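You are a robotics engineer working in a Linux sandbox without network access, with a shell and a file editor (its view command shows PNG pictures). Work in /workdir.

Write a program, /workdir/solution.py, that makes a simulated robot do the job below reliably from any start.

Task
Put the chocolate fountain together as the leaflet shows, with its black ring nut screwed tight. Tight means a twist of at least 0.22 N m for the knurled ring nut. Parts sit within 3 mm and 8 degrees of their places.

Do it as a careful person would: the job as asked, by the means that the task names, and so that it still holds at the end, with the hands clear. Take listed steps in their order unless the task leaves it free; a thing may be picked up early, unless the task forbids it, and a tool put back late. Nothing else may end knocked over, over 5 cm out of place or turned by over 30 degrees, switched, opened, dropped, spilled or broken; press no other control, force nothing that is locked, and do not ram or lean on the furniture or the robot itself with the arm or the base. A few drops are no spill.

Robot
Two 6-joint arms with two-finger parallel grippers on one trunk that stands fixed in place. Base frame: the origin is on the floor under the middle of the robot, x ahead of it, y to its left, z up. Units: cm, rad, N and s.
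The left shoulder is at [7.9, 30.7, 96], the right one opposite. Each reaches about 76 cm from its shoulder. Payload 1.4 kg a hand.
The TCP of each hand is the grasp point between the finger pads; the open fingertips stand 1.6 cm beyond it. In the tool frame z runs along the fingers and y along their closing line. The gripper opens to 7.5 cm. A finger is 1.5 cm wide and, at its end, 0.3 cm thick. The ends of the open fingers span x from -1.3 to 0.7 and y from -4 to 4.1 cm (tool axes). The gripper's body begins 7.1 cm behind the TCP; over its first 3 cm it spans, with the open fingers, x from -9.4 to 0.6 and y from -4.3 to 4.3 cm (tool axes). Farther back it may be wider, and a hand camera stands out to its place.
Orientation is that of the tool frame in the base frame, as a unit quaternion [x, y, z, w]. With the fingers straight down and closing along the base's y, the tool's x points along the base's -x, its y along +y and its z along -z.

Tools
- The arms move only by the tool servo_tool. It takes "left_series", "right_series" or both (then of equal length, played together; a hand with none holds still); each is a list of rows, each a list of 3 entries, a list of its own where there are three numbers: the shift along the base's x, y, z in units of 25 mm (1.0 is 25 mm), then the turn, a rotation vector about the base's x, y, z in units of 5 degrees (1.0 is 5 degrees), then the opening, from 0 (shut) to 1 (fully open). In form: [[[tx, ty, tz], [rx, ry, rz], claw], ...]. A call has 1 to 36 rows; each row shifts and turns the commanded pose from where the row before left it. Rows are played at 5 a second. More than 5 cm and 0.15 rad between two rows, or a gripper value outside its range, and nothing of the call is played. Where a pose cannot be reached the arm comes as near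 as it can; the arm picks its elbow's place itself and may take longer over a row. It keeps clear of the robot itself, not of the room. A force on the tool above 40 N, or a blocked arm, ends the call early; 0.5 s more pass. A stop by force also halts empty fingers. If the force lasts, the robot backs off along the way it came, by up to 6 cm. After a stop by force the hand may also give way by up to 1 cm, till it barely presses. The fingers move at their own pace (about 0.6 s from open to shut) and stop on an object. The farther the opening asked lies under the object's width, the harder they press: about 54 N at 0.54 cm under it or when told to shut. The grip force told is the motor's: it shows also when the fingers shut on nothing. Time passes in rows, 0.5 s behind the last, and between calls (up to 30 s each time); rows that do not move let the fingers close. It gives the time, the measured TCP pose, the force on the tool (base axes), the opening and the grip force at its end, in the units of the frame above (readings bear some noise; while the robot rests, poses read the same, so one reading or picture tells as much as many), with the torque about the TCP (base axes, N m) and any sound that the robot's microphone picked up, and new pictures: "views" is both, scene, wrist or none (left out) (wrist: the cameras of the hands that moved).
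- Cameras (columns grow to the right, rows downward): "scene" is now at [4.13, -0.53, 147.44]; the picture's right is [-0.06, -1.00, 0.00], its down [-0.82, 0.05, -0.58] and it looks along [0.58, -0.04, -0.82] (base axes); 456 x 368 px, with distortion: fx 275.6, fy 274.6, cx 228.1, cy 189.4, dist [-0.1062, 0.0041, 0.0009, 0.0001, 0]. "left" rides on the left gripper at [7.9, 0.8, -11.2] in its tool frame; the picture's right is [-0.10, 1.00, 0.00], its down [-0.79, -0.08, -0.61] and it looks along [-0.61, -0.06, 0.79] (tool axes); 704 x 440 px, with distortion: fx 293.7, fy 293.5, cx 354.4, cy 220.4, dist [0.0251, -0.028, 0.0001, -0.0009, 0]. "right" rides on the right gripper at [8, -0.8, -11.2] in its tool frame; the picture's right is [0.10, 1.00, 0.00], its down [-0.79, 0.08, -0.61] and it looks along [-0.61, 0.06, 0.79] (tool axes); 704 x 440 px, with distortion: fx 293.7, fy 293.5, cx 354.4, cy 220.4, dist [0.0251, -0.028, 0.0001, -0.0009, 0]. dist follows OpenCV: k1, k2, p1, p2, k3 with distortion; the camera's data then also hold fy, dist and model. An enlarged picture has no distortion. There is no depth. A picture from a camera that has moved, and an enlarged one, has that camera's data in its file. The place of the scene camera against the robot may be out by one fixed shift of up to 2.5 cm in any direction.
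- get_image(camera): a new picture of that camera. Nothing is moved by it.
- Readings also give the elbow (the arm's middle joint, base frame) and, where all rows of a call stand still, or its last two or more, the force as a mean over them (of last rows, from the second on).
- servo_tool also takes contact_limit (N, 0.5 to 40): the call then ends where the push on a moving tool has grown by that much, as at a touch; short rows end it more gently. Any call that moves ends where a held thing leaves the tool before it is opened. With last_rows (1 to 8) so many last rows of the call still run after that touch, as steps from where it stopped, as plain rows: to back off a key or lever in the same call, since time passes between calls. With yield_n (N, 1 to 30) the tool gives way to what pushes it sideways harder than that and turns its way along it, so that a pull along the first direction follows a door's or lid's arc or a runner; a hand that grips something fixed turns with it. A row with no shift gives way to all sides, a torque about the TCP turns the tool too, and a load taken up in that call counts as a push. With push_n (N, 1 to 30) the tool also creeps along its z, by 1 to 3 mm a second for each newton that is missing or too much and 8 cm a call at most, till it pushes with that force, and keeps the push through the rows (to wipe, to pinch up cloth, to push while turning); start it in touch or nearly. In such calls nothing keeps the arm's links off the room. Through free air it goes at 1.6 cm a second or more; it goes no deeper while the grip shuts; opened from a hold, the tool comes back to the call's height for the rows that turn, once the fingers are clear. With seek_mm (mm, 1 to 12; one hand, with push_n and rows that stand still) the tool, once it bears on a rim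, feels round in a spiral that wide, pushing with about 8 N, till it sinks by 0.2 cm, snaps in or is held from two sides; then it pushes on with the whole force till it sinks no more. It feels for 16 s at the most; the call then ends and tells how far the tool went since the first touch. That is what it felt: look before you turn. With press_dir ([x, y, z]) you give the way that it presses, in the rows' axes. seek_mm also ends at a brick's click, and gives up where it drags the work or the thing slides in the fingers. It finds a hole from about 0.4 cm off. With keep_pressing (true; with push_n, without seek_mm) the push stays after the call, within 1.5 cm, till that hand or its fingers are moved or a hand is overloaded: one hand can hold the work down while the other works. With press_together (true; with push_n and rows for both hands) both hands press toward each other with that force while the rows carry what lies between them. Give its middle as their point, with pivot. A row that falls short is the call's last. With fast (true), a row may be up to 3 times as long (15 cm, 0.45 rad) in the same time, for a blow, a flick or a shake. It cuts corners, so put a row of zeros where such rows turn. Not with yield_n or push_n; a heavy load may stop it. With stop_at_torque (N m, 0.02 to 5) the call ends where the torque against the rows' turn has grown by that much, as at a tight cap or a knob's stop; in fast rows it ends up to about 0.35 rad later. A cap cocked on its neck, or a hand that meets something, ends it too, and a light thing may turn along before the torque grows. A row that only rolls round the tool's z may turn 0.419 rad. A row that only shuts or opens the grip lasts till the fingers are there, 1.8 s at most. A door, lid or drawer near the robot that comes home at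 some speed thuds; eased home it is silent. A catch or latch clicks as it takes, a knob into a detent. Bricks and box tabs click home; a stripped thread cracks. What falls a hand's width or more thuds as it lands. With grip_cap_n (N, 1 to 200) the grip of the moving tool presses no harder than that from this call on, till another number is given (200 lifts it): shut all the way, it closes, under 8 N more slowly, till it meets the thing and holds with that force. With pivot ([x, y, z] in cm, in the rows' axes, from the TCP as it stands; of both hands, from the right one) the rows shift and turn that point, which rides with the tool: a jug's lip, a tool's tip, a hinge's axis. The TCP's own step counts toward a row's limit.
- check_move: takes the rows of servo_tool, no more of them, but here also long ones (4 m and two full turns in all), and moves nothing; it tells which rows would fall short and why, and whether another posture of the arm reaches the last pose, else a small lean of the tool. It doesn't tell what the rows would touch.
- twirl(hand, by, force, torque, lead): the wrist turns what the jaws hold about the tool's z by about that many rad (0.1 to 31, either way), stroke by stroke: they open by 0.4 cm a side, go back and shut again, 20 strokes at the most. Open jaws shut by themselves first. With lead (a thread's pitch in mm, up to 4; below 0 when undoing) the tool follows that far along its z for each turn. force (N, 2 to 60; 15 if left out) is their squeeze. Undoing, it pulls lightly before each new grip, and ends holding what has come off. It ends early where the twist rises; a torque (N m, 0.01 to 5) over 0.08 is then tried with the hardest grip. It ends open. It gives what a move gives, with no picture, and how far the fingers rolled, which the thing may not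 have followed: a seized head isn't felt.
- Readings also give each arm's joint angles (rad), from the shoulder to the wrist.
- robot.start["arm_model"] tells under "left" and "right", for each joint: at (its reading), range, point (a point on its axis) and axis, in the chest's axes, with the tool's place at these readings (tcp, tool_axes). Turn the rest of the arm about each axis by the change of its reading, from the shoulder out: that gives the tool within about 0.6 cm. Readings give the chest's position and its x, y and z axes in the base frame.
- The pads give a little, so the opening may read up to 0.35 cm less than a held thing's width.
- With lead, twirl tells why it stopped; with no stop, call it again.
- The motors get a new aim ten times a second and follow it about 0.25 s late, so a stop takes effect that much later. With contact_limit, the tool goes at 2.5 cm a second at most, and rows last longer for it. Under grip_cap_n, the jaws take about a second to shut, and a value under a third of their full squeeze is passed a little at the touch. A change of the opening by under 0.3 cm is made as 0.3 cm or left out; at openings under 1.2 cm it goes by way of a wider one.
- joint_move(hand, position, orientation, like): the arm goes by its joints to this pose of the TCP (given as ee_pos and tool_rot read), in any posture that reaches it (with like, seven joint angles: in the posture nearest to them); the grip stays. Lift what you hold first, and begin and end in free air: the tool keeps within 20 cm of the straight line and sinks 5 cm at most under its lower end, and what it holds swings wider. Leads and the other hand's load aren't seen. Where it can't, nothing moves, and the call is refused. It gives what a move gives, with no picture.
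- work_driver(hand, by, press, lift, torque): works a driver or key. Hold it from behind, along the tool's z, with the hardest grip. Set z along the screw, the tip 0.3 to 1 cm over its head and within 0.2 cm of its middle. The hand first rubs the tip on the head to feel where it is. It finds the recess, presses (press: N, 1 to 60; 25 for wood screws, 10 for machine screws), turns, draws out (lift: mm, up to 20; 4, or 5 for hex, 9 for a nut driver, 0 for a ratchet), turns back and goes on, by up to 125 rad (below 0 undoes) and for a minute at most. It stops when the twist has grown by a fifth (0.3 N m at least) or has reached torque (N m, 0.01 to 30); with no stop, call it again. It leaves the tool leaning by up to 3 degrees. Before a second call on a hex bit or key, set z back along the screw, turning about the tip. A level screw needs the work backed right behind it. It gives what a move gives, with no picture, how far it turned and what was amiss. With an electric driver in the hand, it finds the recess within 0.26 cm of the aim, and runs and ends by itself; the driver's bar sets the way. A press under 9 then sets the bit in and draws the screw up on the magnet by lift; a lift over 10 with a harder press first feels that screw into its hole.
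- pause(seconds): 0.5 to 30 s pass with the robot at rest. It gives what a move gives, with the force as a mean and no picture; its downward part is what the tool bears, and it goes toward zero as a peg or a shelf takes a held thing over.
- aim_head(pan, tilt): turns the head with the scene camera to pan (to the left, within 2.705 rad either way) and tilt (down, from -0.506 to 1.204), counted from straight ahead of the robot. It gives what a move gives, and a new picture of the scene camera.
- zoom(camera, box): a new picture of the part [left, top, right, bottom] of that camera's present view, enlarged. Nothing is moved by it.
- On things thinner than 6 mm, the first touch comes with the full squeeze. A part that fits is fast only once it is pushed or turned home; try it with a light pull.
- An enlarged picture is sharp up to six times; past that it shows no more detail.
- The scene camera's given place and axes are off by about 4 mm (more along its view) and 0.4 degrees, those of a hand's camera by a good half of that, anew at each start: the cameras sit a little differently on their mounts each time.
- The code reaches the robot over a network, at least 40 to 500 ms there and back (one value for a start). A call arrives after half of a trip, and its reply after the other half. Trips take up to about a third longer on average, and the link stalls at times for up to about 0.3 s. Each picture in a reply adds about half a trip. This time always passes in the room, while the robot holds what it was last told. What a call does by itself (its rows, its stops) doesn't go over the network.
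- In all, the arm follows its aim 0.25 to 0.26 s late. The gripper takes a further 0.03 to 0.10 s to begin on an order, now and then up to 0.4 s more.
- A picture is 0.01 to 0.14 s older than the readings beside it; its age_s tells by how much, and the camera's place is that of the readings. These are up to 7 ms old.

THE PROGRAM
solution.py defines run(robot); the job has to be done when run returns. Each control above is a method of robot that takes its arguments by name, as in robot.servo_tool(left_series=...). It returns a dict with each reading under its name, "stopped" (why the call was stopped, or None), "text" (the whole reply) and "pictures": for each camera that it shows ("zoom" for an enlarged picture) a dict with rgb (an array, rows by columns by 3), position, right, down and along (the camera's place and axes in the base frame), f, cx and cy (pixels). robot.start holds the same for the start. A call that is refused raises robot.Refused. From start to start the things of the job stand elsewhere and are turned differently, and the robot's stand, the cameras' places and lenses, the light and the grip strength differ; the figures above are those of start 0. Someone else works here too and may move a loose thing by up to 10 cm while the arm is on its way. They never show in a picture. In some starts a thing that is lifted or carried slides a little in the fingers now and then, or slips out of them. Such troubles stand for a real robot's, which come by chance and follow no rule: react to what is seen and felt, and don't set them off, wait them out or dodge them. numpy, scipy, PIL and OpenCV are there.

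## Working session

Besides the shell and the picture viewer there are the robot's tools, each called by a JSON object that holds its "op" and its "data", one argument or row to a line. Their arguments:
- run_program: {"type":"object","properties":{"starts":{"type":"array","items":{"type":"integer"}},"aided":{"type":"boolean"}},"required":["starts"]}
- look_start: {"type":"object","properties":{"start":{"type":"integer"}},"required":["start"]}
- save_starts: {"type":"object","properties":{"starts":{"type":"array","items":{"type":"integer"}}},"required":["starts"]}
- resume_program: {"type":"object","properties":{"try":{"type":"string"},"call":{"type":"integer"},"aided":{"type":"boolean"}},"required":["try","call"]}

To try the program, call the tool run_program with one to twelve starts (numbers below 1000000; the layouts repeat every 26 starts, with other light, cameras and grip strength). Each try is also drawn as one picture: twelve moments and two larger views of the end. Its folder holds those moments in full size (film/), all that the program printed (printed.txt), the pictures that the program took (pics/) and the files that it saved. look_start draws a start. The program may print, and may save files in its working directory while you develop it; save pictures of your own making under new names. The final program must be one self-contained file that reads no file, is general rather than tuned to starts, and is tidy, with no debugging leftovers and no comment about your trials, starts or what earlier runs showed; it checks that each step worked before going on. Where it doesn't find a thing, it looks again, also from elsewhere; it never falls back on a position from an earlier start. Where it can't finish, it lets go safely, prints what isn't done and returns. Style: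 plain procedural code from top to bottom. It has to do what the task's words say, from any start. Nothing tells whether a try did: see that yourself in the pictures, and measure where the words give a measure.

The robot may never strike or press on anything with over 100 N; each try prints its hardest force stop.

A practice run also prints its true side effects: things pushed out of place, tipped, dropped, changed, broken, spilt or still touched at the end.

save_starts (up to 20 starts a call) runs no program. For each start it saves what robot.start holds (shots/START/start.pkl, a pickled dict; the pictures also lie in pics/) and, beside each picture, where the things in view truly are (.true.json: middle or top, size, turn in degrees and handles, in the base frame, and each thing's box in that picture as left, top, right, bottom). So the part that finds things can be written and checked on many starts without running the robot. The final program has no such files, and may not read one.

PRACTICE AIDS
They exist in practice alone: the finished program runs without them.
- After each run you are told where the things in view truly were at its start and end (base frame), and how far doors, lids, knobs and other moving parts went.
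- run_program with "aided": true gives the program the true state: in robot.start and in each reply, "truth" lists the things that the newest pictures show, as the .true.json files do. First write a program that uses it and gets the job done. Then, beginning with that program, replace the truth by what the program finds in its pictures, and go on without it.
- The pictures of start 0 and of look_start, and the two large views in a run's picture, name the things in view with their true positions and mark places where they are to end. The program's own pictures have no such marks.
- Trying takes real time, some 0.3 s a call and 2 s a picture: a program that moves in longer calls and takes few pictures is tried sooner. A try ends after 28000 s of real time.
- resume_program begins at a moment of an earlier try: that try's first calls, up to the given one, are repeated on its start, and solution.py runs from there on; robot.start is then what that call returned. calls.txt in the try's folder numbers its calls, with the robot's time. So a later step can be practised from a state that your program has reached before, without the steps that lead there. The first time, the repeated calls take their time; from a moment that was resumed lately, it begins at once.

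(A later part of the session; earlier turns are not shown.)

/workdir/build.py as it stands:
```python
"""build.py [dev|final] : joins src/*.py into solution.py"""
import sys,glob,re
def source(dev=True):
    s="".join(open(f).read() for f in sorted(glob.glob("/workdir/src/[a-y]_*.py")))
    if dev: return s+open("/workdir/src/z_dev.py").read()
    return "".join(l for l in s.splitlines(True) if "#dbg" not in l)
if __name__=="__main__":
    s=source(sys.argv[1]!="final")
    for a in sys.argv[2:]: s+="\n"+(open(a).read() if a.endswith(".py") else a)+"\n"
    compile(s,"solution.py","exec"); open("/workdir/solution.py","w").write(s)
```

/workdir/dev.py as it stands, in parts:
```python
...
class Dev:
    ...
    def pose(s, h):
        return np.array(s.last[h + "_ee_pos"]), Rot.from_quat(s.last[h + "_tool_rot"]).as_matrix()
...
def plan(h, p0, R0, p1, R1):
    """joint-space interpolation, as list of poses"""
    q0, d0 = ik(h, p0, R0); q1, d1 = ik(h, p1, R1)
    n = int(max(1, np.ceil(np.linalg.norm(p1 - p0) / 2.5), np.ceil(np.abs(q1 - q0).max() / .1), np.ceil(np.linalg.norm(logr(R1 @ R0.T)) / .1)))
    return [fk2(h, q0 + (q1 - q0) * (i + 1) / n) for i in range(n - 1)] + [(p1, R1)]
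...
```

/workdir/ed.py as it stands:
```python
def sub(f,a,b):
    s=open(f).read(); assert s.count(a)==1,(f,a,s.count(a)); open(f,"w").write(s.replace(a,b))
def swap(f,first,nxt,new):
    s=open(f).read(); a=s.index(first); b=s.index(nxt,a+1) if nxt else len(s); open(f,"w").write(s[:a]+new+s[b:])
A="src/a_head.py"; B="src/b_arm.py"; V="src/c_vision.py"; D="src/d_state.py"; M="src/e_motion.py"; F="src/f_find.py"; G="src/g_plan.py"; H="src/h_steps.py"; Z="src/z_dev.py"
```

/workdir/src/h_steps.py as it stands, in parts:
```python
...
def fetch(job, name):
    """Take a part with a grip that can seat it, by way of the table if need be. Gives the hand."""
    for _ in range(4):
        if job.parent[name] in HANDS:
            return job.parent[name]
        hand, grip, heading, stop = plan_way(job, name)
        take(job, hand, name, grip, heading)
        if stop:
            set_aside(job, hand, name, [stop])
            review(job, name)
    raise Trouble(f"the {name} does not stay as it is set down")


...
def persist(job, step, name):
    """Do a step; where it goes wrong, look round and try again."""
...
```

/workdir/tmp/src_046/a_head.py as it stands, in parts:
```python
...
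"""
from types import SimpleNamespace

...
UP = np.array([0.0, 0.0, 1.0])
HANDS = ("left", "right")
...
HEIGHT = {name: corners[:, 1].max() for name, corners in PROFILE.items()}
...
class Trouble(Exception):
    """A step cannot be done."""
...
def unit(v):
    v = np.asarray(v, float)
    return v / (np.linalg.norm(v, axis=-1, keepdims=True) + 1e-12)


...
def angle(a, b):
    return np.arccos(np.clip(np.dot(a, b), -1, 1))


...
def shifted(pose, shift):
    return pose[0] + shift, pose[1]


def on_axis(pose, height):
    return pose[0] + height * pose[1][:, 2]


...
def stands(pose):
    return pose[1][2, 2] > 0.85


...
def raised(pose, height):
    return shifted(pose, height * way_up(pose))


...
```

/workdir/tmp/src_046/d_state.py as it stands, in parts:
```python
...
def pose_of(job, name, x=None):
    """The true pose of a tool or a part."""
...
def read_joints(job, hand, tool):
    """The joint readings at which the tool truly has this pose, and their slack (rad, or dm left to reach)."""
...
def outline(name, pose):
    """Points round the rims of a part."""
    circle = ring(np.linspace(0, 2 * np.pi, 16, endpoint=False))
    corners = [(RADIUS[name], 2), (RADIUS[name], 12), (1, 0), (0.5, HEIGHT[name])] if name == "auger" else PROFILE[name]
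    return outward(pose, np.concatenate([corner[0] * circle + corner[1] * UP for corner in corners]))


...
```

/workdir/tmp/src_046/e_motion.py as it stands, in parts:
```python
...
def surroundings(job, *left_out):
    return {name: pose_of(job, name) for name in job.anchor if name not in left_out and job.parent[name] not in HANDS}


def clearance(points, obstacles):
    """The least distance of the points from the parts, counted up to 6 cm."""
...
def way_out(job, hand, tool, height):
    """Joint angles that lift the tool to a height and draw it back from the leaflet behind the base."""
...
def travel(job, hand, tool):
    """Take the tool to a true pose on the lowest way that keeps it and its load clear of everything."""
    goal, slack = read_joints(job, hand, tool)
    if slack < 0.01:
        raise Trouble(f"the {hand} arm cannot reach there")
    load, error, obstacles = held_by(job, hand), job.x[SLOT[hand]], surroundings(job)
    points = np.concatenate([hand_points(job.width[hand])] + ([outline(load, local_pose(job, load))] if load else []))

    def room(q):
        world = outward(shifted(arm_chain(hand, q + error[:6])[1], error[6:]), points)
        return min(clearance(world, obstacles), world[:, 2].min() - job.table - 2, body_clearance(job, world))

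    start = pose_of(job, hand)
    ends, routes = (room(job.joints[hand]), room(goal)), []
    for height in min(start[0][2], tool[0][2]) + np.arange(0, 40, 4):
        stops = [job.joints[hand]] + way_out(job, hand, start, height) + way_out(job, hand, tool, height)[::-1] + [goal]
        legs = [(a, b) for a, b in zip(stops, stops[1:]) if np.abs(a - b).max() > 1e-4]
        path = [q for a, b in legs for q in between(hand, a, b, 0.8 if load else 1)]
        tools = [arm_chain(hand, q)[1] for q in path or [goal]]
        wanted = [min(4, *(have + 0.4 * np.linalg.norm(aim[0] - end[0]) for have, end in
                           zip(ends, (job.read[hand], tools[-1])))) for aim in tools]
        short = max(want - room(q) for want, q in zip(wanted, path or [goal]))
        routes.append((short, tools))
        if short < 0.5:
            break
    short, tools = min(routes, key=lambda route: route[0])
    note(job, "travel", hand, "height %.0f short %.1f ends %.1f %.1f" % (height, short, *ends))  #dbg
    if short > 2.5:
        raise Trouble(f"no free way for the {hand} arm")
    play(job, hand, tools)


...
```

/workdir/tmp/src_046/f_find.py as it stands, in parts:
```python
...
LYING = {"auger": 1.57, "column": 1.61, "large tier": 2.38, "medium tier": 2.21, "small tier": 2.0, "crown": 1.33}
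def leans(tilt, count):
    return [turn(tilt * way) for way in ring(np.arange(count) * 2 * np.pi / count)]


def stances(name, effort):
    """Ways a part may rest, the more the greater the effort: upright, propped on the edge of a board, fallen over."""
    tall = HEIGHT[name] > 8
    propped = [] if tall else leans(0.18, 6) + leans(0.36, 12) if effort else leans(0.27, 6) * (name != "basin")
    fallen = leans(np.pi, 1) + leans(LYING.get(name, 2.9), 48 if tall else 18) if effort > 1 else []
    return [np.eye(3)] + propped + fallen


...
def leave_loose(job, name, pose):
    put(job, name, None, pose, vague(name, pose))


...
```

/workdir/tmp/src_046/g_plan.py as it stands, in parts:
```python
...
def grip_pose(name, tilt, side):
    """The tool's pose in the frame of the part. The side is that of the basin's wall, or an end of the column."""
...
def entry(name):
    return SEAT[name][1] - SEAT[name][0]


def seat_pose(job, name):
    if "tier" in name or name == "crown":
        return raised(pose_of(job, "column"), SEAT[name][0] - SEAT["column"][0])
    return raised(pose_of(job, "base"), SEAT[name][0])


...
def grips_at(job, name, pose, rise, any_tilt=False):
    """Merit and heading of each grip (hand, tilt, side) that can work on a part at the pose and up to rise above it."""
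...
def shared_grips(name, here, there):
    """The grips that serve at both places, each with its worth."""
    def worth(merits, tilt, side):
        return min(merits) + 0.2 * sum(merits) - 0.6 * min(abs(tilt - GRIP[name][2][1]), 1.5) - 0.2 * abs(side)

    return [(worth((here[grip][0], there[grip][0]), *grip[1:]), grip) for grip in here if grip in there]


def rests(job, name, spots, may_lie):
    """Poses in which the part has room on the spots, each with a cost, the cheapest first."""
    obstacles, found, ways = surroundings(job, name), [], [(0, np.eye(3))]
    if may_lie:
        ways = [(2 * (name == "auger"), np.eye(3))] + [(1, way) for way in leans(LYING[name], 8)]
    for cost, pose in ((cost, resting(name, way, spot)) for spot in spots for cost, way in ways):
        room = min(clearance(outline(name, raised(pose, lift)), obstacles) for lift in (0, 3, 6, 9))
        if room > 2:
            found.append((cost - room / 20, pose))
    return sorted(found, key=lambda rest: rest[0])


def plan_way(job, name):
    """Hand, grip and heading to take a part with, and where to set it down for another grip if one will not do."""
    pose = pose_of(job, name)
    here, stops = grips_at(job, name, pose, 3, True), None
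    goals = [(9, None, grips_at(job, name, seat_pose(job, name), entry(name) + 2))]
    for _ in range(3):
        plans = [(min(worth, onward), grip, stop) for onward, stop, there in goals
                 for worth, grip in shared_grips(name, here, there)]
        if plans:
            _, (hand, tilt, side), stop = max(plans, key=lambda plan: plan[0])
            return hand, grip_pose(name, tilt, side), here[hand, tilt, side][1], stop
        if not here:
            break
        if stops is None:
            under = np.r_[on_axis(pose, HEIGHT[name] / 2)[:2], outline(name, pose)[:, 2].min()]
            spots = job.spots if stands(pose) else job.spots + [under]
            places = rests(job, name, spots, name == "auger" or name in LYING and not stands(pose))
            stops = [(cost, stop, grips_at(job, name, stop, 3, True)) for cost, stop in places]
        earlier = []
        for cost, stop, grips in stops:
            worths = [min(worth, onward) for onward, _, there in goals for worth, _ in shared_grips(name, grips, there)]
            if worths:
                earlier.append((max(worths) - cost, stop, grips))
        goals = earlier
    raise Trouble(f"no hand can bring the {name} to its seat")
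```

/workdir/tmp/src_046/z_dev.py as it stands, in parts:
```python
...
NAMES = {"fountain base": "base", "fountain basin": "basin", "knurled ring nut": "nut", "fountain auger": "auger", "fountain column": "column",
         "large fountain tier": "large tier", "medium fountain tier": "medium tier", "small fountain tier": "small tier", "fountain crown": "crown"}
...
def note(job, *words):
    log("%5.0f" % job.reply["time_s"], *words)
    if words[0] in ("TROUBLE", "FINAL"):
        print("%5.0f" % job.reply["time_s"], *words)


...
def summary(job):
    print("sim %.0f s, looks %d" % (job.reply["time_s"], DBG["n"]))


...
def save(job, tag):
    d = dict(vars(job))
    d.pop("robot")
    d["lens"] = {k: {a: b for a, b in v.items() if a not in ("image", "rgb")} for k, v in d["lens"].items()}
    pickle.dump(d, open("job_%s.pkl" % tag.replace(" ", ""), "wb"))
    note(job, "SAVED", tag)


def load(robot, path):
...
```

{"op": "resume_program", "data": {
  "try": "046_start4",
  "call": 135,
  "aided": true
}}

```text
start 4: the program ran to its end; ended at 534 s after 172 calls; force stops 0; side effects: none; picture: runs/050_start4/film.png
truly, at the start (base frame, cm): fountain base middle [41.1, -2.2, 78.3], turned -104.0 degrees; fountain basin middle [44.8, 19.2, 76.7], turned -95.0 degrees; fountain auger middle [41.7, -34.8, 82.8], turned -92.0 degrees; fountain column middle [60.9, -34.2, 82.1], turned -152.0 degrees; large fountain tier middle [52.9, -21.1, 77.1], turned -110.0 degrees; medium fountain tier middle [27.1, -21.7, 77.1], turned 145.0 degrees; small fountain tier middle [30.4, -40.4, 76.9], turned 125.0 degrees; fountain crown middle [29.9, 39.3, 76.6], turned -125.0 degrees; knurled ring nut middle [25.9, 17.6, 75.4], turned 43.0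 degrees; green draining board middle [42.5, 27.5, 74.5], turned -95.0 degrees; green peg board middle [40.5, -27.3, 75.3], turned -92.0 degrees
truly, at the end (base frame, cm): fountain base middle [41.1, -2.3, 78.3], turned -105.0 degrees; fountain basin middle [41.5, -2.4, 81.9], turned -126.0 degrees; fountain auger middle [41.7, -34.8, 82.8], turned -92.0 degrees; fountain column middle [60.9, -34.2, 82.1], turned -152.0 degrees; large fountain tier middle [52.9, -21.1, 77.1], turned -110.0 degrees; medium fountain tier middle [27.1, -21.7, 77.1], turned 145.0 degrees; small fountain tier middle [30.4, -40.4, 76.9], turned 125.0 degrees; fountain crown middle [29.9, 39.3, 76.6], turned -125.0 degrees; knurled ring nut middle [41.4, -2.4, 81.4], turned -33.0 degrees; green peg board middle [40.5, -27.3, 75.3], turned -92.0 degrees; green draining board middle [42.5, 27.5, 74.5], turned -95.0 degrees; leaflet middle [75.3, -4.8, 87.3], turned -81.0 degrees
/workdir/runs/046_start4/job_8.pkl
sim 534 s, looks 40
```

{"op": "resume_program", "data": {
  "try": "046_start7",
  "call": 230,
  "aided": true
}}

```text
start 7: the program ran to its end; ended at 632 s after 181 calls; force stops 0; side effects: none; picture: runs/051_start7/film.png
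truly, at the start (base frame, cm): fountain base middle [50.3, 20.3, 78.3], turned -14.0 degrees; fountain basin middle [59.5, 47.0, 76.7], turned -169.0 degrees; fountain auger middle [56.1, -13.1, 82.8], turned -87.0 degrees; fountain column middle [64.6, -12.7, 83.1], turned -87.0 degrees; large fountain tier middle [66.2, -0.9, 77.1], turned -150.0 degrees; medium fountain tier middle [40.1, 2.3, 77.0], turned -119.0 degrees; small fountain tier middle [41.1, -11.1, 77.1], turned 101.0 degrees; fountain crown middle [39.7, 61.5, 76.1], turned 50.0 degrees; knurled ring nut middle [41.2, 40.1, 75.8], turned -50.0 degrees; green peg board middle [54.3, -5.7, 75.3], turned -87.0 degrees; green draining board middle [54.1, 48.6, 74.5], turned -83.0 degrees
truly, at the end (base frame, cm): fountain base middle [50.3, 20.4, 78.3], turned -16.0 degrees; fountain basin middle [50.4, 20.7, 81.9], turned 158.0 degrees; fountain auger middle [56.1, -13.1, 82.8], turned -87.0 degrees; fountain column middle [64.6, -12.7, 83.1], turned -87.0 degrees; large fountain tier middle [66.2, -0.9, 77.1], turned -150.0 degrees; medium fountain tier middle [40.1, 2.3, 77.0], turned -119.0 degrees; small fountain tier middle [41.1, -11.1, 77.1], turned 101.0 degrees; fountain crown middle [39.7, 61.5, 76.1], turned 50.0 degrees; knurled ring nut middle [50.4, 20.7, 81.4], turned -85.0 degrees; green peg board middle [54.3, -5.7, 75.3], turned -87.0 degrees; green draining board middle [54.1, 48.6, 74.5], turned -83.0 degrees; leaflet middle [89.0, 18.6, 87.3], turned -91.0 degrees
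/workdir/runs/046_start7/job_8.pkl
sim 632 s, looks 40
```

```bash
cd /workdir && for r in 050_start4 051_start7; do grep -h "FLOOR\|SCREW\|TWISTS\|turn z\|   step" runs/$r/log.txt | cut -c1-130; done; python - <<'EOF'
from PIL import Image
ims=[Image.open(f"/workdir/runs/046_start{s}/film.png").crop((70,600,570,1000)) for s in (5,6,10,7)]
m=Image.new("RGB",(1000,800))
for i,im in enumerate(ims): m.paste(im,((i%2)*500,(i//2)*400))
m.save("/workdir/tmp/m.png")
EOF
```

```text
  214    step [-0.21, 0.13, -0.8] 0.3deg [-0.68, -0.34, 0.83]
  215    step [-0.16, 0.12, -0.5] 0.2deg [0.0, 0.57, 0.61]
  216    step [-0.16, 0.1, -0.46] 0.3deg [1.32, 0.64, 3.37]
  217    step [-0.14, 0.12, -0.45] 0.3deg [2.22, 1.4, 5.87]
  217 FLOOR 0.57 pressed 0.85
  219 SCREW right tilt 0.14 range 2.26 -0.54
  241 turn z 0.79 lean 0.3 h -0.517 [ 0.01 -0.01  0.79] [-0.64, -1.49, 0.57] [0.38, -0.44, 0.03] 5.64
  263 turn z 0.74 lean 0.3 h -0.531 [ 0.01 -0.01  0.74] [3.01, 2.51, 2.29] [-0.58, 0.26, 0.05] 5.5
  284 turn z 0.68 lean 0.4 h -0.522 [ 0.01 -0.01  0.68] [2.79, 1.75, 0.95] [-0.4, 0.23, 0.02] 5.6
  304 turn z 0.62 lean 0.2 h -0.528 [ 0.01 -0.01  0.62] [-1.22, -2.33, 0.37] [0.49, -0.36, 0.04] 5.68
  322 turn z 0.57 lean 0.2 h -0.529 [ 0.01 -0.01  0.57] [1.67, 1.01, -0.35] [-0.58, 0.32, 0.05] 5.52
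  342 turn z 0.51 lean 0.2 h -0.519 [ 0.01 -0.01  0.51] [2.36, 1.34, 0.77] [-0.25, 0.24, 0.06] 5.56
  361 turn z 0.45 lean 0.2 h -0.524 [ 0.01 -0.01  0.45] [3.22, 2.14, 1.13] [-0.23, 0.11, 0.09] 5.68
  380 turn z 0.39 lean 0.3 h -0.522 [ 0.01 -0.01  0.39] [3.47, 2.31, 1.29] [-0.31, 0.28, 0.07] 5.58
  400 turn z 0.34 lean 0.2 h -0.525 [ 0.01 -0.01  0.34] [0.81, -0.29, 0.89] [0.01, -0.01, 0.03] 5.52
  420 turn z 0.28 lean 0.3 h -0.527 [ 0.01 -0.01  0.28] [0.02, -0.69, 1.22] [0.14, -0.07, 0.05] 5.68
  438 turn z 0.23 lean 0.3 h -0.535 [ 0.01 -0.01  0.23] [1.46, 0.5, 0.57] [-0.1, 0.08, 0.08] 5.62
  457 turn z 0.17 lean 0.2 h -0.517 [ 0.01 -0.01  0.17] [-1.24, -2.37, -0.08] [0.39, -0.21, 0.02] 5.52
  486 turn z 0.11 lean 0.3 h -0.519 [ 0.01 -0.01  0.11] [3.42, 3.25, 1.18] [-0.58, 0.29, 0.01] 5.66
  506 turn z 0.05 lean 0.3 h 0.673 [ 0.01 -0.01  0.05] [-0.3, -0.2, 0.4] [0.05, 0.08, -0.03] 5.64
  529 TWISTS [0.0, 0.11, 0.25, 0.35, 0.4, 0.38, 0.44, 0.41] push 1.1 [1.53, -0.86, 4.49]
  317    step [-0.13, -0.01, -0.89] 0.2deg [0.8, -0.48, 0.66]
  318    step [0.06, -0.0, -0.48] 0.2deg [2.39, -0.68, 0.53]
  319    step [-0.1, -0.01, -0.4] 0.5deg [-0.52, 0.04, 0.62]
  320    step [-0.11, 0.0, -0.33] 0.6deg [1.88, -1.05, 2.93]
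  320 FLOOR 0.38 pressed 0.67
  322 SCREW left tilt 0.14 range 1.19 -1.61
  344 turn z 0.79 lean 0.3 h -1.580 [-0.   -0.01  0.79] [-1.87, -0.06, 0.73] [-0.11, -0.59, 0.06] 5.68
  363 turn z 0.74 lean 0.4 h -1.593 [-0.01 -0.01  0.74] [-0.15, -0.13, 0.94] [-0.16, -0.56, 0.02] 5.68
  381 turn z 0.68 lean 0.2 h -1.592 [-0.   -0.01  0.68] [-2.49, -0.07, 0.32] [-0.13, -0.65, 0.06] 5.53
  400 turn z 0.62 lean 0.1 h -1.597 [-0.01 -0.01  0.62] [-0.33, -0.86, 0.55] [0.03, -0.05, 0.0] 5.66
  417 turn z 0.56 lean 0.1 h -1.611 [-0.01 -0.01  0.56] [0.2, -0.01, 0.08] [-0.11, -0.28, 0.02] 5.68
  436 turn z 0.51 lean 0.1 h -1.592 [-0.01 -0.01  0.51] [2.69, -0.8, 0.75] [-0.01, 0.6, 0.06] 5.54
  454 turn z 0.45 lean 0.1 h -1.592 [-0.01 -0.01  0.45] [-0.76, -0.31, 0.88] [-0.08, -0.6, 0.01] 5.66
  472 turn z 0.39 lean 0.0 h -1.590 [-0.01 -0.01  0.39] [-0.96, -1.15, 0.45] [0.03, -0.64, 0.02] 5.68
  492 turn z 0.34 lean 0.1 h -1.590 [-0.01 -0.01  0.34] [-3.77, 0.0, 0.67] [-0.13, -0.6, 0.02] 5.54
  511 turn z 0.28 lean 0.0 h -1.586 [-0.01 -0.01  0.28] [1.34, -0.94, 0.29] [-0.05, -0.57, 0.04] 5.66
  532 turn z 0.23 lean 0.0 h -1.599 [-0.01 -0.01  0.23] [0.48, -1.02, 2.18] [-0.05, -0.07, 0.08] 5.7
  551 turn z 0.17 lean 0.0 h -1.595 [-0.01 -0.01  0.17] [0.33, -0.95, 0.9] [-0.07, -0.62, 0.02] 5.59
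  578 turn z 0.11 lean 0.0 h -1.591 [-0.01 -0.01  0.11] [0.3, -1.35, 0.91] [0.02, -0.15, 0.06] 5.64
  601 turn z 0.05 lean 0.0 h -0.324 [-0.01 -0.01  0.05] [-1.5, 0.0, -0.5] [0.08, -0.08, -0.07] 5.7
  627 TWISTS [0.0, 0.09, 0.22, 0.3, 0.32, 0.37, 0.4, 0.41, 0.37, 0.54] push 1.3 [-1.75, -1.56, 5.64]
```

View /workdir/tmp/m.png

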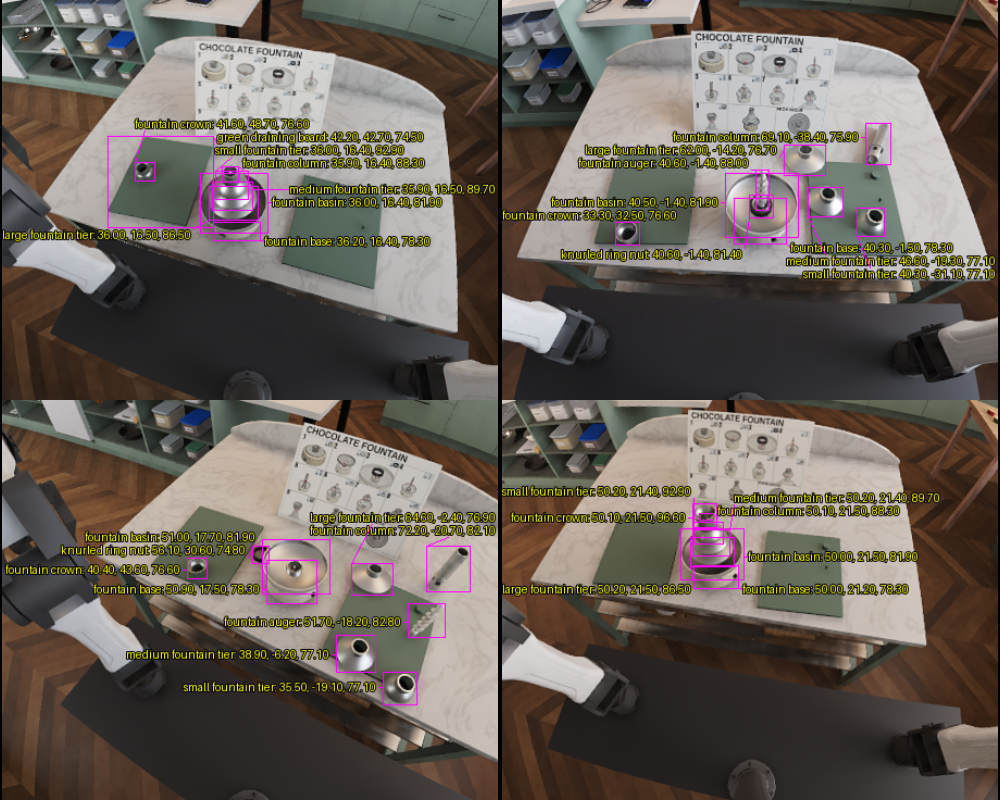

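```bash
cd /workdir && cat dev.py | head -30; cat > q7.py <<'EOF'
import sys,glob,pickle,time
from build import source
exec(source())
def state(run,K,name):
    job=load(SimpleNamespace(start={}),f"runs/{run}/job_{K}.pkl")
    for f in sorted(glob.glob(f"runs/{run}/dbg/*.pkl"))[::-1]:
        d=pickle.load(open(f,"rb"))
        if name in d["parts"] and d["name"]!=name: break
    leave_loose(job,name,d["parts"][name])
    return job
if __name__=="__main__":
  for run,K,name in (("046_start5",2,"crown"),("046_start6",6,"column"),("046_start10",9,"nut")):
    job=state(run,K,name); pose=pose_of(job,name)
    print(run,name,np.round(pose[0],1),np.round(pose[1][:,2],2),"table",round(job.table,1),"base",np.round(pose_of(job,"base")[0],1))
    here=grips_at(job,name,pose,3,True)
    print(" here",{(g[0][0],round(g[1],2),g[2]):(round(v[0],2),round(v[1],2)) for g,v in here.items()})
    there=grips_at(job,name,seat_pose(job,name),entry(name)+2)
    print(" there",[(g[0][0],round(g[1],2),g[2]) for g,v in there.items()])
    print(" spots",np.round(job.spots).tolist())
EOF
python q7.py
```

```text
import sys, pickle, time, os
import numpy as np, cv2
from kin import *
class Dev:
    def __init__(s, robot):
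        s.robot = robot; st = robot.start; s.last = st; s.log = [("start", st)]
        s.cmd = {h: [np.array(st[h + "_ee_pos"]), Rot.from_quat(st[h + "_tool_rot"]).as_matrix(), st[h+"_grip_width"]/7.5] for h in ("left", "right")}
    def pose(s, h):
        return np.array(s.last[h + "_ee_pos"]), Rot.from_quat(s.last[h + "_tool_rot"]).as_matrix()
    def rep(s, tag, h):
        r = s.last; p, R = s.pose(h)
        print(tag, h[0], r["time_s"], "p", p, "err", np.round(p - s.cmd[h][0], 2), "rot", np.round(np.degrees(logr(R @ s.cmd[h][1].T)), 1), "F", r[h + "_contact_force"], "w", r[h+"_grip_width"], r["stopped"] or "")
    def go(s, h, p=None, R=None, claw=None, n=None, views="none", tag="go", still=0, quiet=False, **kw):
        p = s.cmd[h][0] if p is None else np.array(p, float); R = s.cmd[h][1] if R is None else R
        claw = min(1, s.cmd[h][2]) if claw is None else claw
        d = p - s.cmd[h][0]; w = logr(R @ s.cmd[h][1].T)
        n = n or int(max(1, np.ceil(np.linalg.norm(d) / 3), np.ceil(np.linalg.norm(w) / .12)))
        rows = [[list(d / n / 2.5), list(np.degrees(w) / n / 5), claw]] * n + [[[0,0,0],[0,0,0],claw]]*still
        s.last = s.robot.servo_tool(**{h + "_series": rows}, views=views, **kw)
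        s.cmd[h] = [p, R, claw]
        if not quiet: s.rep(tag, h)
        s.log.append((tag, s.last))
        return s.last
    def img(s, cam, tag="img"):
        r = s.robot.get_image(camera=cam); s.log.append((tag, dict(s.last, **r))); return r["pictures"][cam]
    def zoom(s, cam, box, tag="zoom"):
        r = s.robot.zoom(camera=cam, box=[int(round(b)) for b in box]); s.log.append((tag, dict(s.last, **r))); return r["pictures"]["zoom"]
    def save(s):
        pickle.dump(s.log, open("log.pkl", "wb"))
def proj(c, P):
046_start5 crown [41.  49.8 78.8] [-0.  0. -1.] table 75.2 base [35.2 17.  75.2]
 here {('l', np.float64(-2.97), 0): (np.float64(2.0), np.float64(0.51)), ('l', np.float64(-2.84), 0): (np.float64(2.0), np.float64(0.51)), ('l', np.float64(-2.7), 0): (np.float64(2.0), np.float64(0.51)), ('l', np.float64(-2.57), 0): (np.float64(2.0), np.float64(0.51)), ('l', np.float64(-2.43), 0): (np.float64(2.0), np.float64(0.51)), ('l', np.float64(-2.3), 0): (np.float64(1.65), np.float64(0.31)), ('l', np.float64(2.43), 0): (np.float64(1.62), np.float64(2.11)), ('l', np.float64(2.57), 0): (np.float64(1.88), np.float64(-1.09)), ('l', np.float64(2.7), 0): (np.float64(1.91), np.float64(1.91)), ('l', np.float64(2.84), 0): (np.float64(1.94), np.float64(1.71)), ('l', np.float64(2.97), 0): (np.float64(1.97), np.float64(-0.49))}
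 there [('l', np.float64(0.27), 0), ('l', np.float64(0.4), 0), ('l', np.float64(0.54), 0), ('l', np.float64(0.68), 0), ('r', np.float64(0.68), 0), ('l', np.float64(0.81), 0), ('r', np.float64(0.81), 0), ('l', np.float64(0.94), 0), ('r', np.float64(0.94), 0), ('l', np.float64(1.08), 0), ('r', np.float64(1.08), 0)]
 spots [[40.0, 17.0, 75.0], [38.0, 21.0, 75.0], [33.0, 21.0, 75.0], [30.0, 17.0, 75.0], [33.0, 12.0, 75.0], [38.0, 12.0, 75.0], [46.0, 47.0, 76.0], [59.0, -7.0, 75.0], [48.0, -7.0, 76.0], [32.0, -23.0, 76.0]]
046_start6 column [ 62.5 -34.4  78. ] [ 0.91 -0.42 -0.02] table 75.4 base [41.9 -0.8 75.5]
 here {('r', np.float64(2.03), -1): (np.float64(1.21), np.float64(-1.88)), ('r', np.float64(2.16), -1): (np.float64(1.83), np.float64(-1.88)), ('r', np.float64(2.3), -1): (np.float64(1.99), np.float64(-1.68)), ('r', np.float64(2.43), 0): (np.float64(0.74), np.float64(-1.88)), ('r', np.float64(2.43), -1): (np.float64(1.52), np.float64(-0.48))}
 there [('l', np.float64(0.68), 0), ('r', np.float64(0.68), 0), ('l', np.float64(0.81), 0), ('r', np.float64(0.81), 0), ('l', np.float64(0.94), 0), ('r', np.float64(0.94), 0), ('l', np.float64(1.08), 0), ('r', np.float64(1.08), 0), ('l', np.float64(1.22), 0), ('r', np.float64(1.22), 0), ('l', np.float64(1.35), 0), ('r', np.float64(1.35), 0), ('l', np.float64(1.48), 0), ('r', np.float64(1.48), 0)]
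 spots [[47.0, -1.0, 75.0], [44.0, 4.0, 75.0], [39.0, 4.0, 75.0], [37.0, -1.0, 75.0], [39.0, -5.0, 75.0], [44.0, -5.0, 75.0], [53.0, 33.0, 77.0]]
046_start10 nut [56.  31.2 77.9] [ 0.01  0.   -1.  ] table 75.5 base [51.5 18.5 75.5]
 here {}
 there [('l', np.float64(-0.4), 0), ('l', np.float64(-0.27), 0), ('l', np.float64(-0.14), 0), ('l', np.float64(0.0), 0), ('l', np.float64(0.14), 0), ('l', np.float64(0.27), 0), ('l', np.float64(0.4), 0), ('l', np.float64(0.54), 0), ('l', np.float64(0.68), 0), ('l', np.float64(0.81), 0), ('r', np.float64(0.81), 0)]
 spots [[56.0, 19.0, 76.0], [54.0, 23.0, 76.0], [49.0, 23.0, 76.0], [46.0, 19.0, 76.0], [49.0, 14.0, 76.0], [54.0, 14.0, 76.0], [55.0, 56.0, 76.0]]
```

```bash
cd /workdir && awk '/^ *[0-9]+ /{t=$1} t>975 && t<1200' runs/046_start7/log.txt | grep -v "TEXT\|   step\|^       " | cut -c1-200 | head -70; echo; awk '/^ *[0-9]+ /{t=$1} t>860 && t<960' runs/046_start5/log.txt | grep -v "TEXT\|   step\|^       " | cut -c1-200 | head -40
```

```text
  978 DROP medium tier
  981 TROUBLE 
  983 travel left height 105 short -2.0 ends 6.0 6.0
  988 look 185 s: large s0.69 n226 odd0.2 d0.02 0.1deg 
  988 look 186 s: mediu s0.12 n244 odd0.0 d1.08 0.8deg REJECTED
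  988 look 187 s: small s0.60 n229 odd0.0 d0.02 0.1deg 
  988 look 188 s: crown s0.63 n130 odd0.0 d0.02 0.0deg 
  988 hits mediu 0.49 (45,9 t8) mediu 0.34 (42,-11 t0) mediu 0.50 (45,9 t8) mediu 0.34 (42,-11 t0) mediu 0.33 (43,9 t172)
  988 look 189 s: mediu s0.72 n282 odd0.2 d0.12 0.5deg 
  988 hits
  988 travel left height 100 short -2.0 ends 6.0 6.0
 1023 look 190 l: basin s0.72 n255 odd0.5 d0.86 0.6deg 
 1023 travel left height 100 short -2.0 ends 6.0 6.0
 1028 look 191 s: large s0.69 n226 odd0.2 d0.02 0.1deg 
 1028 loose medium tier [ -5.37 -12.94 -12.9 ] 8.3 deg
 1028 TAKE medium tier left tilt 0.81 heading 0.30 [44.9  8.6 76.5]
 1028 travel left height 100 short 0.1 ends 6.0 3.9
 1036 look 192 l: mediu s0.66 n383 odd1.3 d0.55 0.5deg 
 1039 look 193 l: mediu s0.55 n432 odd0.6 d0.09 0.1deg 
 1045 grip 4.14 55.5
 1047 look 194 l: mediu s0.48 n348 odd1.1 d0.22 0.1deg 
 1047 in hand [ 0.14  0.09 -0.04] [-0.  0. -0.]
 1047 carry merit 1.80 heading -0.19
 1047 travel left height 118 short 2.5 ends -0.0 4.1
 1047 TROUBLE 
 1047 ASIDE [59.3 47.4 76.8] [0. 0. 1.]
 1047 carry merit 2.00 heading 0.31
 1047 travel left height 118 short 2.5 ends -0.0 3.0
 1047 TROUBLE 
 1047 travel left height 82 short 0.3 ends -0.0 0.2
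 1049 look 195 s: colum s0.53 n22 odd0.0 d0.03 0.0deg REJECTED
 1062 TROUBLE 
 1062 ASIDE [59.3 47.4 76.8] [0. 0. 1.]
 1062 carry merit 2.00 heading 0.31
 1062 travel left height 109 short 0.5 ends 0.0 3.0
 1074    move l 41 [ 0.16 -0.33  0.58] [ 0.8 -0.8 -0.7] [0.3, -0.5, 0.4] stopped in row 5 (left hand): the held thing left the tool; the commanded pose is now the measured one
 1074 TROUBLE 
 1075 travel left height 85 short -1.2 ends 4.0 6.0
 1080 look 196 s: large s0.72 n201 odd0.1 d0.01 0.0deg 
 1080 look 197 s: mediu s0.11 n244 odd0.0 d1.02 1.5deg REJECTED
 1080 look 198 s: small s0.61 n235 odd0.1 d0.05 0.1deg 
 1080 look 199 s: crown s0.61 n127 odd0.1 d0.09 0.1deg 
 1080 hits mediu 0.57 (60,46 t0) mediu 0.49 (59,46 t2) mediu 0.36 (42,-11 t0) mediu 0.57 (60,46 t0) mediu 0.36 (42,-11 t0) mediu 0.32 (57,44 t180)
 1080 look 200 s: mediu s0.70 n203 odd0.4 d0.25 0.2deg 
 1080 hits
 1080 travel left height 100 short -2.0 ends 6.0 6.0
 1112 look 201 l: basin s0.69 n191 odd0.3 d0.45 0.3deg 
 1112 travel left height 101 short -2.0 ends 6.0 6.0
 1117 look 202 s: large s0.70 n224 odd0.2 d0.03 0.0deg 
 1117 loose medium tier [  9.58  24.71 -12.92] 0.5 deg
 1117 TAKE medium tier left tilt 0.81 heading 0.29 [59.8 46.2 76.7]
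 1117 travel left height 88 short -1.5 ends 6.0 6.0
 1122 look 203 l: mediu s0.73 n383 odd1.5 d0.73 1.0deg 
 1125 look 204 l: mediu s0.66 n435 odd0.6 d0.03 0.2deg 
 1130 grip 4.14 56.1
 1131 look 205 l: mediu s0.49 n363 odd0.6 d0.12 0.1deg 
 1131 in hand [ 0.11  0.09 -0.06] [ 0.  -0.1 -0. ]
 1131 carry merit 1.80 heading -0.19
 1131 travel left height 107 short -0.1 ends 0.6 4.1
 1133    move l 26 [  9.8   24.53 -11.89] [-20.4   2.1 -18.3] [1.3, 0.4, -0.1] stopped in row 5 (left hand): the held thing left the tool; the commanded pose is now the measured one
 1133 TROUBLE 
 1135 travel left height 93 short -2.0 ends 6.0 6.0
 1140 look 206 s: large s0.70 n225 odd0.2 d0.04 0.0deg 
 1140 look 207 s: mediu s0.12 n246 odd0.0 d1.08 0.9deg REJECTED
 1140 look 208 s: small s0.58 n234 odd0.0 d0.02 0.1deg 
 1140 look 209 s: crown s0.61 n127 odd0.1 d0.04 0.0deg 
 1140 hits mediu 0.57 (60,46 t1) mediu 0.51 (60,46 t2) mediu 0.36 (42,-11 t0) mediu 0.57 (60,46 t1) mediu 0.36 (42,-11 t0) mediu 0.33 (58,44 t179)
 1140 look 210 s: mediu s0.67 n203 odd0.3 d0.23 0.3deg 
 1140 hits
 1140 travel left height 100 short -2.0 ends 6.0 6.0

  861 look 159 r: mediu s0.46 n373 odd0.7 d0.14 0.2deg 
  861 in hand [0.11 0.05 0.1 ] [ 0.1 -0.1 -0. ]
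  861 carry merit 1.75 heading 1.02
  861 travel right height 106 short 0.1 ends 0.3 4.1
  863    move r 23 [ -6.94 -14.74 -14.43] [-10.1   5.9 -17.3] [1.3, 0.4, -0.5] stopped in row 5 (right hand): the held thing left the tool; the commanded pose is now the measured one
  863 TROUBLE 
  865 travel right height 90 short -2.0 ends 3.9 6.0
  871 look 160 s: large s0.67 n258 odd0.2 d0.03 0.0deg 
  871 look 161 s: mediu s0.10 n288 odd0.0 d1.04 0.8deg REJECTED
  871 look 162 s: small s0.50 n217 odd0.0 d0.01 0.0deg 
  871 look 163 s: crown s0.73 n164 odd0.0 d0.00 0.0deg 
  871 hits mediu 0.64 (29,4 t7) mediu 0.64 (29,4 t7) mediu 0.33 (28,4 t9) mediu 0.33 (27,4 t173)
  871 look 164 s: mediu s0.71 n302 odd0.5 d0.31 0.0deg 
  871 hits
  871 travel right height 99 short -2.0 ends 6.0 6.0
  906 look 165 r: basin s0.69 n215 odd0.1 d0.28 0.2deg 
  906 travel right height 100 short -2.0 ends 6.0 6.0
  914 look 166 s: large s0.67 n258 odd0.2 d0.03 0.0deg 
  914 loose medium tier [ -6.72 -12.96 -13.16] 6.8 deg
  914 TAKE medium tier right tilt 0.81 heading 1.39 [28.5  4.1 75.7]
  914 travel right height 87 short 0.0 ends 6.0 3.3
  921 look 167 r: mediu s0.51 n381 odd0.6 d0.24 0.2deg 
  924 look 168 r: mediu s0.45 n434 odd0.5 d0.10 0.2deg 
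  929 grip 4.16 57.1
  931 look 169 r: mediu s0.46 n362 odd0.5 d0.02 0.2deg 
  931 in hand [0.15 0.04 0.02] [-0.2  0.1 -0. ]
  931 carry merit 1.75 heading 1.02
  931 travel right height 118 short 2.7 ends 0.2 4.1
  931 TROUBLE 
  931 ASIDE [58.6 -6.5 74.9] [0. 0. 1.]
  931 carry merit 1.93 heading 0.42
  931 travel right height 86 short 0.4 ends 0.2 1.8
  948 pressed 0.78 at 1.09  [0.66, 0.33, -0.8]
  951 travel right height 83 short 0.3 ends 3.0 6.0
  957 look 170 s: large s0.67 n258 odd0.2 d0.03 0.0deg 
  957 look 171 s: mediu s0.10 n287 odd0.0 d1.05 0.9deg REJECTED
  957 look 172 s: small s0.51 n217 odd0.0 d0.00 0.0deg 
  957 look 173 s: crown s0.73 n164 odd0.0 d0.01 0.0deg 
  957 hits mediu 0.47 (59,-6 t8) mediu 0.46 (58,-6 t8)
  957 look 174 s: mediu s0.71 n236 odd0.4 d0.24 0.3deg 
```

```bash
cd /workdir && cat > /tmp/edit3.py <<'EOF'
exec(open("ed.py").read())
sub(A, "from types import SimpleNamespace", "from itertools import combinations, product\nfrom types import SimpleNamespace")
sub(M, '''    ends, routes = (room(job.joints[hand]), room(goal)), []
    for height in min(start[0][2], tool[0][2]) + np.arange(0, 40, 4):
        stops = [job.joints[hand]] + way_out(job, hand, start, height) + way_out(job, hand, tool, height)[::-1] + [goal]
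''', '''    ends, routes = (room(job.joints[hand]), room(goal)), []
    aside = shifted(start, 4 * unit((start[0] - pose_of(job, "base")[0]) * (1, 1, 0)))
    firsts = [start] + [aside] * int(read_joints(job, hand, aside)[1] > 0.05)
    for first, height in product(firsts, min(start[0][2], tool[0][2]) + np.arange(0, 40, 4)):
        stops = [job.joints[hand], read_joints(job, hand, first)[0], *way_out(job, hand, first, height),
                 *way_out(job, hand, tool, height)[::-1], goal]
''')
sub(M, '''        routes.append((short, tools))
        if short < 0.5:
            break
    short, tools = min(routes, key=lambda route: route[0])
    note(job, "travel", hand, "height %.0f short %.1f ends %.1f %.1f" % (height, short, *ends))  #dbg
''', '''        routes.append((short + (first is aside), short, tools))
        if short < 0.5:
            break
    _, short, tools = min(routes, key=lambda route: route[0])
    note(job, "travel", hand, "height %.0f short %.1f ends %.1f %.1f" % (height, short, *ends), "SIDESTEP" * int(_ > short))  #dbg
''')
sub(M, '''    """Take the tool to a true pose on the lowest way that keeps it and its load clear of everything."""''',
 '''    """Take the tool to a true pose on the lowest way that keeps it and its load clear of everything.

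    If the way straight up passes too close to the fountain, it begins with a step aside.
    """''')
sub(F, '''leans(np.pi, 1) + leans(LYING.get(name, 2.9), 48 if tall else 18) if effort > 1 else []
''', '''leans(np.pi, 1) + leans(LYING[name], 48 if tall else 18) if effort > 1 and name in LYING else []
''')
swap(G, "def rests(", None, '''def rests(job, name, spots, may_lie):
    """Poses in which the part has room on the spots, each with a cost, the cheapest first."""
    obstacles, found, ways = surroundings(job, name), [], [(0, np.eye(3))]
    if may_lie:
        tilt = LYING[name] + 0.4 * (name == "crown")  # a crown that is being turned over may tip the last bit
        ways = [(2 * (name == "auger"), np.eye(3))] + [(1, way) for way in leans(tilt, 8)]
    for cost, pose in ((cost, resting(name, way, spot)) for spot in spots for cost, way in ways):
        room = min(clearance(outline(name, raised(pose, lift)), obstacles) for lift in (0, 3, 6, 9))
        if room > 2:
            found.append((cost - room / 20, pose))
    return sorted(found, key=lambda rest: rest[0])


def spots_between(job):
    """Places between those where parts have stood, which must be over the table too."""
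    known = job.spots + [pose_of(job, name)[0] for name in job.anchor if job.parent[name] is None]
    middles = {tuple(6 * np.round((a + b)[:2] / 12)) for a, b in combinations(known, 2)}
    return [np.r_[middle, job.table + 1] for middle in sorted(middles)]


def plan_way(job, name, spots):
    """Hand, grip and heading to take a part with, and where to set it down for another grip if one will not do."""
    pose = pose_of(job, name)
    here, stops = grips_at(job, name, pose, 3, True), None
    goals = [(9, None, grips_at(job, name, seat_pose(job, name), entry(name) + 2))]
    for _ in range(3 if here else 0):
        plans = [(min(worth, onward), grip, stop) for onward, stop, there in goals
                 for worth, grip in shared_grips(name, here, there)]
        if plans:
            _, (hand, tilt, side), stop = max(plans, key=lambda plan: plan[0])
            return hand, grip_pose(name, tilt, side), here[hand, tilt, side][1], stop
        if stops is None:
            under = np.r_[on_axis(pose, HEIGHT[name] / 2)[:2], outline(name, pose)[:, 2].min()]
            places = rests(job, name, spots + [under] * int(not stands(pose)),
                           name == "auger" or name in LYING and not stands(pose))
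            stops = [(cost, stop, grips_at(job, name, stop, 3, True)) for cost, stop in places]
        earlier = []
        for cost, stop, grips in stops:
            worths = [min(worth, onward) for onward, _, there in goals for worth, _ in shared_grips(name, grips, there)]
            if worths:
                earlier.append((max(worths) - cost, stop, grips))
        goals = earlier
    return None
''')
sub(H, '''        hand, grip, heading, stop = plan_way(job, name)
''', '''        plan = plan_way(job, name, job.spots) or plan_way(job, name, spots_between(job))
        if not plan:
            raise Trouble(f"no hand can bring the {name} to its seat")
        hand, grip, heading, stop = plan
''')
sub(Z, '''    if words[0] in ("TROUBLE", "FINAL"):''', '''    if words[0] == "TROUBLE":
        save(job, "t%d" % job.reply["time_s"])
    if words[0] in ("TROUBLE", "FINAL"):''')
EOF
python /tmp/edit3.py && cat > q8.py <<'EOF'
from q7 import *
for run,K,name in (("046_start5",2,"crown"),("046_start6",6,"column"),("046_start10",9,"nut")):
    job=state(run,K,name); pose=pose_of(job,name)
    if name=="nut": leave_loose(job,name,(pose[0]-(0,0,2.4),np.eye(3)))
    for spots in (job.spots, spots_between(job)):
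        t=time.time(); plan=plan_way(job,name,spots)
        print(run,len(spots),"%.0fs"%(time.time()-t), plan and (plan[0],round(angle(plan[1][1][:,2],-UP),2),round(plan[2],2),plan[3] and (np.round(plan[3][0]),np.round(plan[3][1][:,2],2))))
        if plan: break
EOF
python q8.py; for s in 5 6 10; do grep -n "" runs/046_start$s/calls.txt | awk -F'[: ]' '{print $2,$3,$5}' | tail -n +1 | awk -v a=$([ $s = 5 ] && echo 1158 || ([ $s = 6 ] && echo 624 || echo 150)) '$2>a && $2<a+9' | tr '\n' ';' | cut -c1-200; echo; done
```

```text
046_start5 10 19s ('left', np.float64(2.57), np.float64(-1.09), (array([ 32., -21.,  79.]), array([ 0.  , -0.99, -0.16])))
046_start6 7 13s None
046_start6 27 61s ('right', np.float64(2.16), np.float64(-1.88), (array([30., 12., 79.]), array([ 0.71,  0.71, -0.04])))
046_start10 7 1s ('left', np.float64(0.14), np.float64(1.22), None)
749 1159.3 servo_tool;750 1161.1 servo_tool;751 1166.1 servo_tool;752 1166.1 zoom;753 1166.9 zoom;

373 625.1 servo_tool;374 626.9 servo_tool;375 632.5 servo_tool;376 632.6 zoom;

112 150.7 servo_tool;113 152.4 servo_tool;114 157.6 servo_tool;115 157.7 zoom;116 158.0 zoom;117 158.2 zoom;
```

```bash
cd /workdir && cat > e18.py <<'EOF'
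def after_drop(robot, path, name, hand, more=()):
    job = load(robot, "/workdir/runs/" + path)
    job.seen_at = dict(job.joints)
    job.claw = {h: job.width[h] / 7.5 for h in HANDS}
    job.spots.append(pose_of(job, name)[0])
    leave_loose(job, name, pose_of(job, name))
    job.fumbled = name
    job.calibrated.discard(hand)
    def tell():
        T = {NAMES[t["name"]]: t for t in job.robot.get_image(camera="scene")["truth"] if t["name"] in NAMES}
        print(name, T.get(name) and (T[name]["centre"], T[name]["tilt"]))
    tell()
    try:
        persist(job, mount, name)
        for step in more:
            persist(job, step, name)
    except Trouble as t:
        print("GAVE UP", t)
    tell()
    summary(job)
EOF
python build.py dev e18.py 'def run(robot):
    t = robot.start["time_s"]
    if t > 1000: after_drop(robot, "046_start5/job_2.pkl", "crown", "left")
    elif t > 500: after_drop(robot, "046_start6/job_6.pkl", "column", "right")
    else: after_drop(robot, "046_start10/job_9.pkl", "nut", "left", [screw_nut])'
```

```text
(no output)
```

{"op": "resume_program", "data": {
  "try": "046_start10",
  "call": 114,
  "aided": true
}}

```text
start 10: the program ran to its end; ended at 590 s after 256 calls; force stops 0; side effects: none; picture: runs/052_start10/film.png
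truly, at the start (base frame, cm): fountain base middle [50.9, 17.5, 78.3], turned -14.0 degrees; fountain basin middle [55.0, 54.4, 76.7], turned -175.0 degrees; fountain auger middle [51.7, -18.2, 82.8], turned -90.0 degrees; fountain column middle [72.2, -20.7, 82.1], turned -91.0 degrees; large fountain tier middle [64.6, -2.4, 76.9], turned 47.0 degrees; medium fountain tier middle [38.9, -6.2, 77.1], turned -91.0 degrees; small fountain tier middle [35.5, -19.1, 77.1], turned 93.0 degrees; fountain crown middle [40.4, 43.6, 76.6], turned -144.0 degrees; knurled ring nut middle [57.2, 37.5, 75.8], turned 82.0 degrees; green peg board middle [50.2, -10.7, 75.3], turned -90.0 degrees; green draining board middle [51.2, 47.0, 74.5], turned -85.0 degrees
truly, at the end (base frame, cm): fountain base middle [50.8, 17.5, 78.3], turned -15.0 degrees; fountain basin middle [51.0, 17.8, 81.9], turned 142.0 degrees; fountain auger middle [51.7, -18.2, 82.8], turned -90.0 degrees; fountain column middle [72.2, -20.7, 82.1], turned -91.0 degrees; large fountain tier middle [64.6, -2.4, 76.9], turned 47.0 degrees; medium fountain tier middle [38.9, -6.2, 77.1], turned -91.0 degrees; small fountain tier middle [35.5, -19.1, 77.1], turned 93.0 degrees; fountain crown middle [40.4, 43.6, 76.6], turned -144.0 degrees; knurled ring nut middle [50.9, 17.8, 81.4], turned 6.0 degrees; green draining board middle [51.2, 47.0, 74.5], turned -85.0 degrees; green peg board middle [50.2, -10.7, 75.3], turned -90.0 degrees; leaflet middle [84.9, 13.7, 87.3], turned -89.0 degrees
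nut ([56.1, 30.6, 74.8], 0)
nut ([50.9, 17.8, 81.4], 0)
sim 590 s, looks 66
```

{"op": "resume_program", "data": {
  "try": "046_start6",
  "call": 375,
  "aided": true
}}

```text
start 6: the program ran to its end; ended at 892 s after 145 calls; force stops 0; side effects: none; picture: runs/053_start6/film.png
truly, at the start (base frame, cm): fountain base middle [40.2, -1.5, 78.3], turned -61.0 degrees; fountain basin middle [51.2, 32.5, 76.7], turned 137.0 degrees; fountain auger middle [47.6, -35.0, 82.8], turned -90.0 degrees; fountain column middle [74.2, -27.6, 82.1], turned 49.0 degrees; large fountain tier middle [62.0, -14.2, 76.7], turned 90.0 degrees; medium fountain tier middle [46.6, -19.3, 77.1], turned -173.0 degrees; small fountain tier middle [40.3, -31.1, 77.1], turned 87.0 degrees; fountain crown middle [33.3, 32.5, 76.6], turned -161.0 degrees; knurled ring nut middle [32.5, 16.8, 75.4], turned -30.0 degrees; green peg board middle [46.1, -27.5, 75.3], turned -90.0 degrees; green draining board middle [46.5, 30.2, 74.5], turned -87.0 degrees
truly, at the end (base frame, cm): fountain base middle [40.3, -1.5, 78.3], turned -62.0 degrees; fountain basin middle [40.5, -1.4, 81.9], turned 93.0 degrees; fountain auger middle [40.6, -1.3, 88.0], turned -2.0 degrees; fountain column middle [40.6, -1.3, 88.3], turned -163.0 degrees; large fountain tier middle [62.0, -14.2, 76.7], turned 90.0 degrees; medium fountain tier middle [46.6, -19.3, 77.1], turned -173.0 degrees; small fountain tier middle [40.3, -31.1, 77.1], turned 87.0 degrees; fountain crown middle [33.3, 32.5, 76.6], turned -161.0 degrees; knurled ring nut middle [40.6, -1.4, 81.4], turned -56.0 degrees
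column ([69.1, -38.4, 75.9], 91)
column ([40.6, -1.3, 88.3], 0)
sim 891 s, looks 31
```

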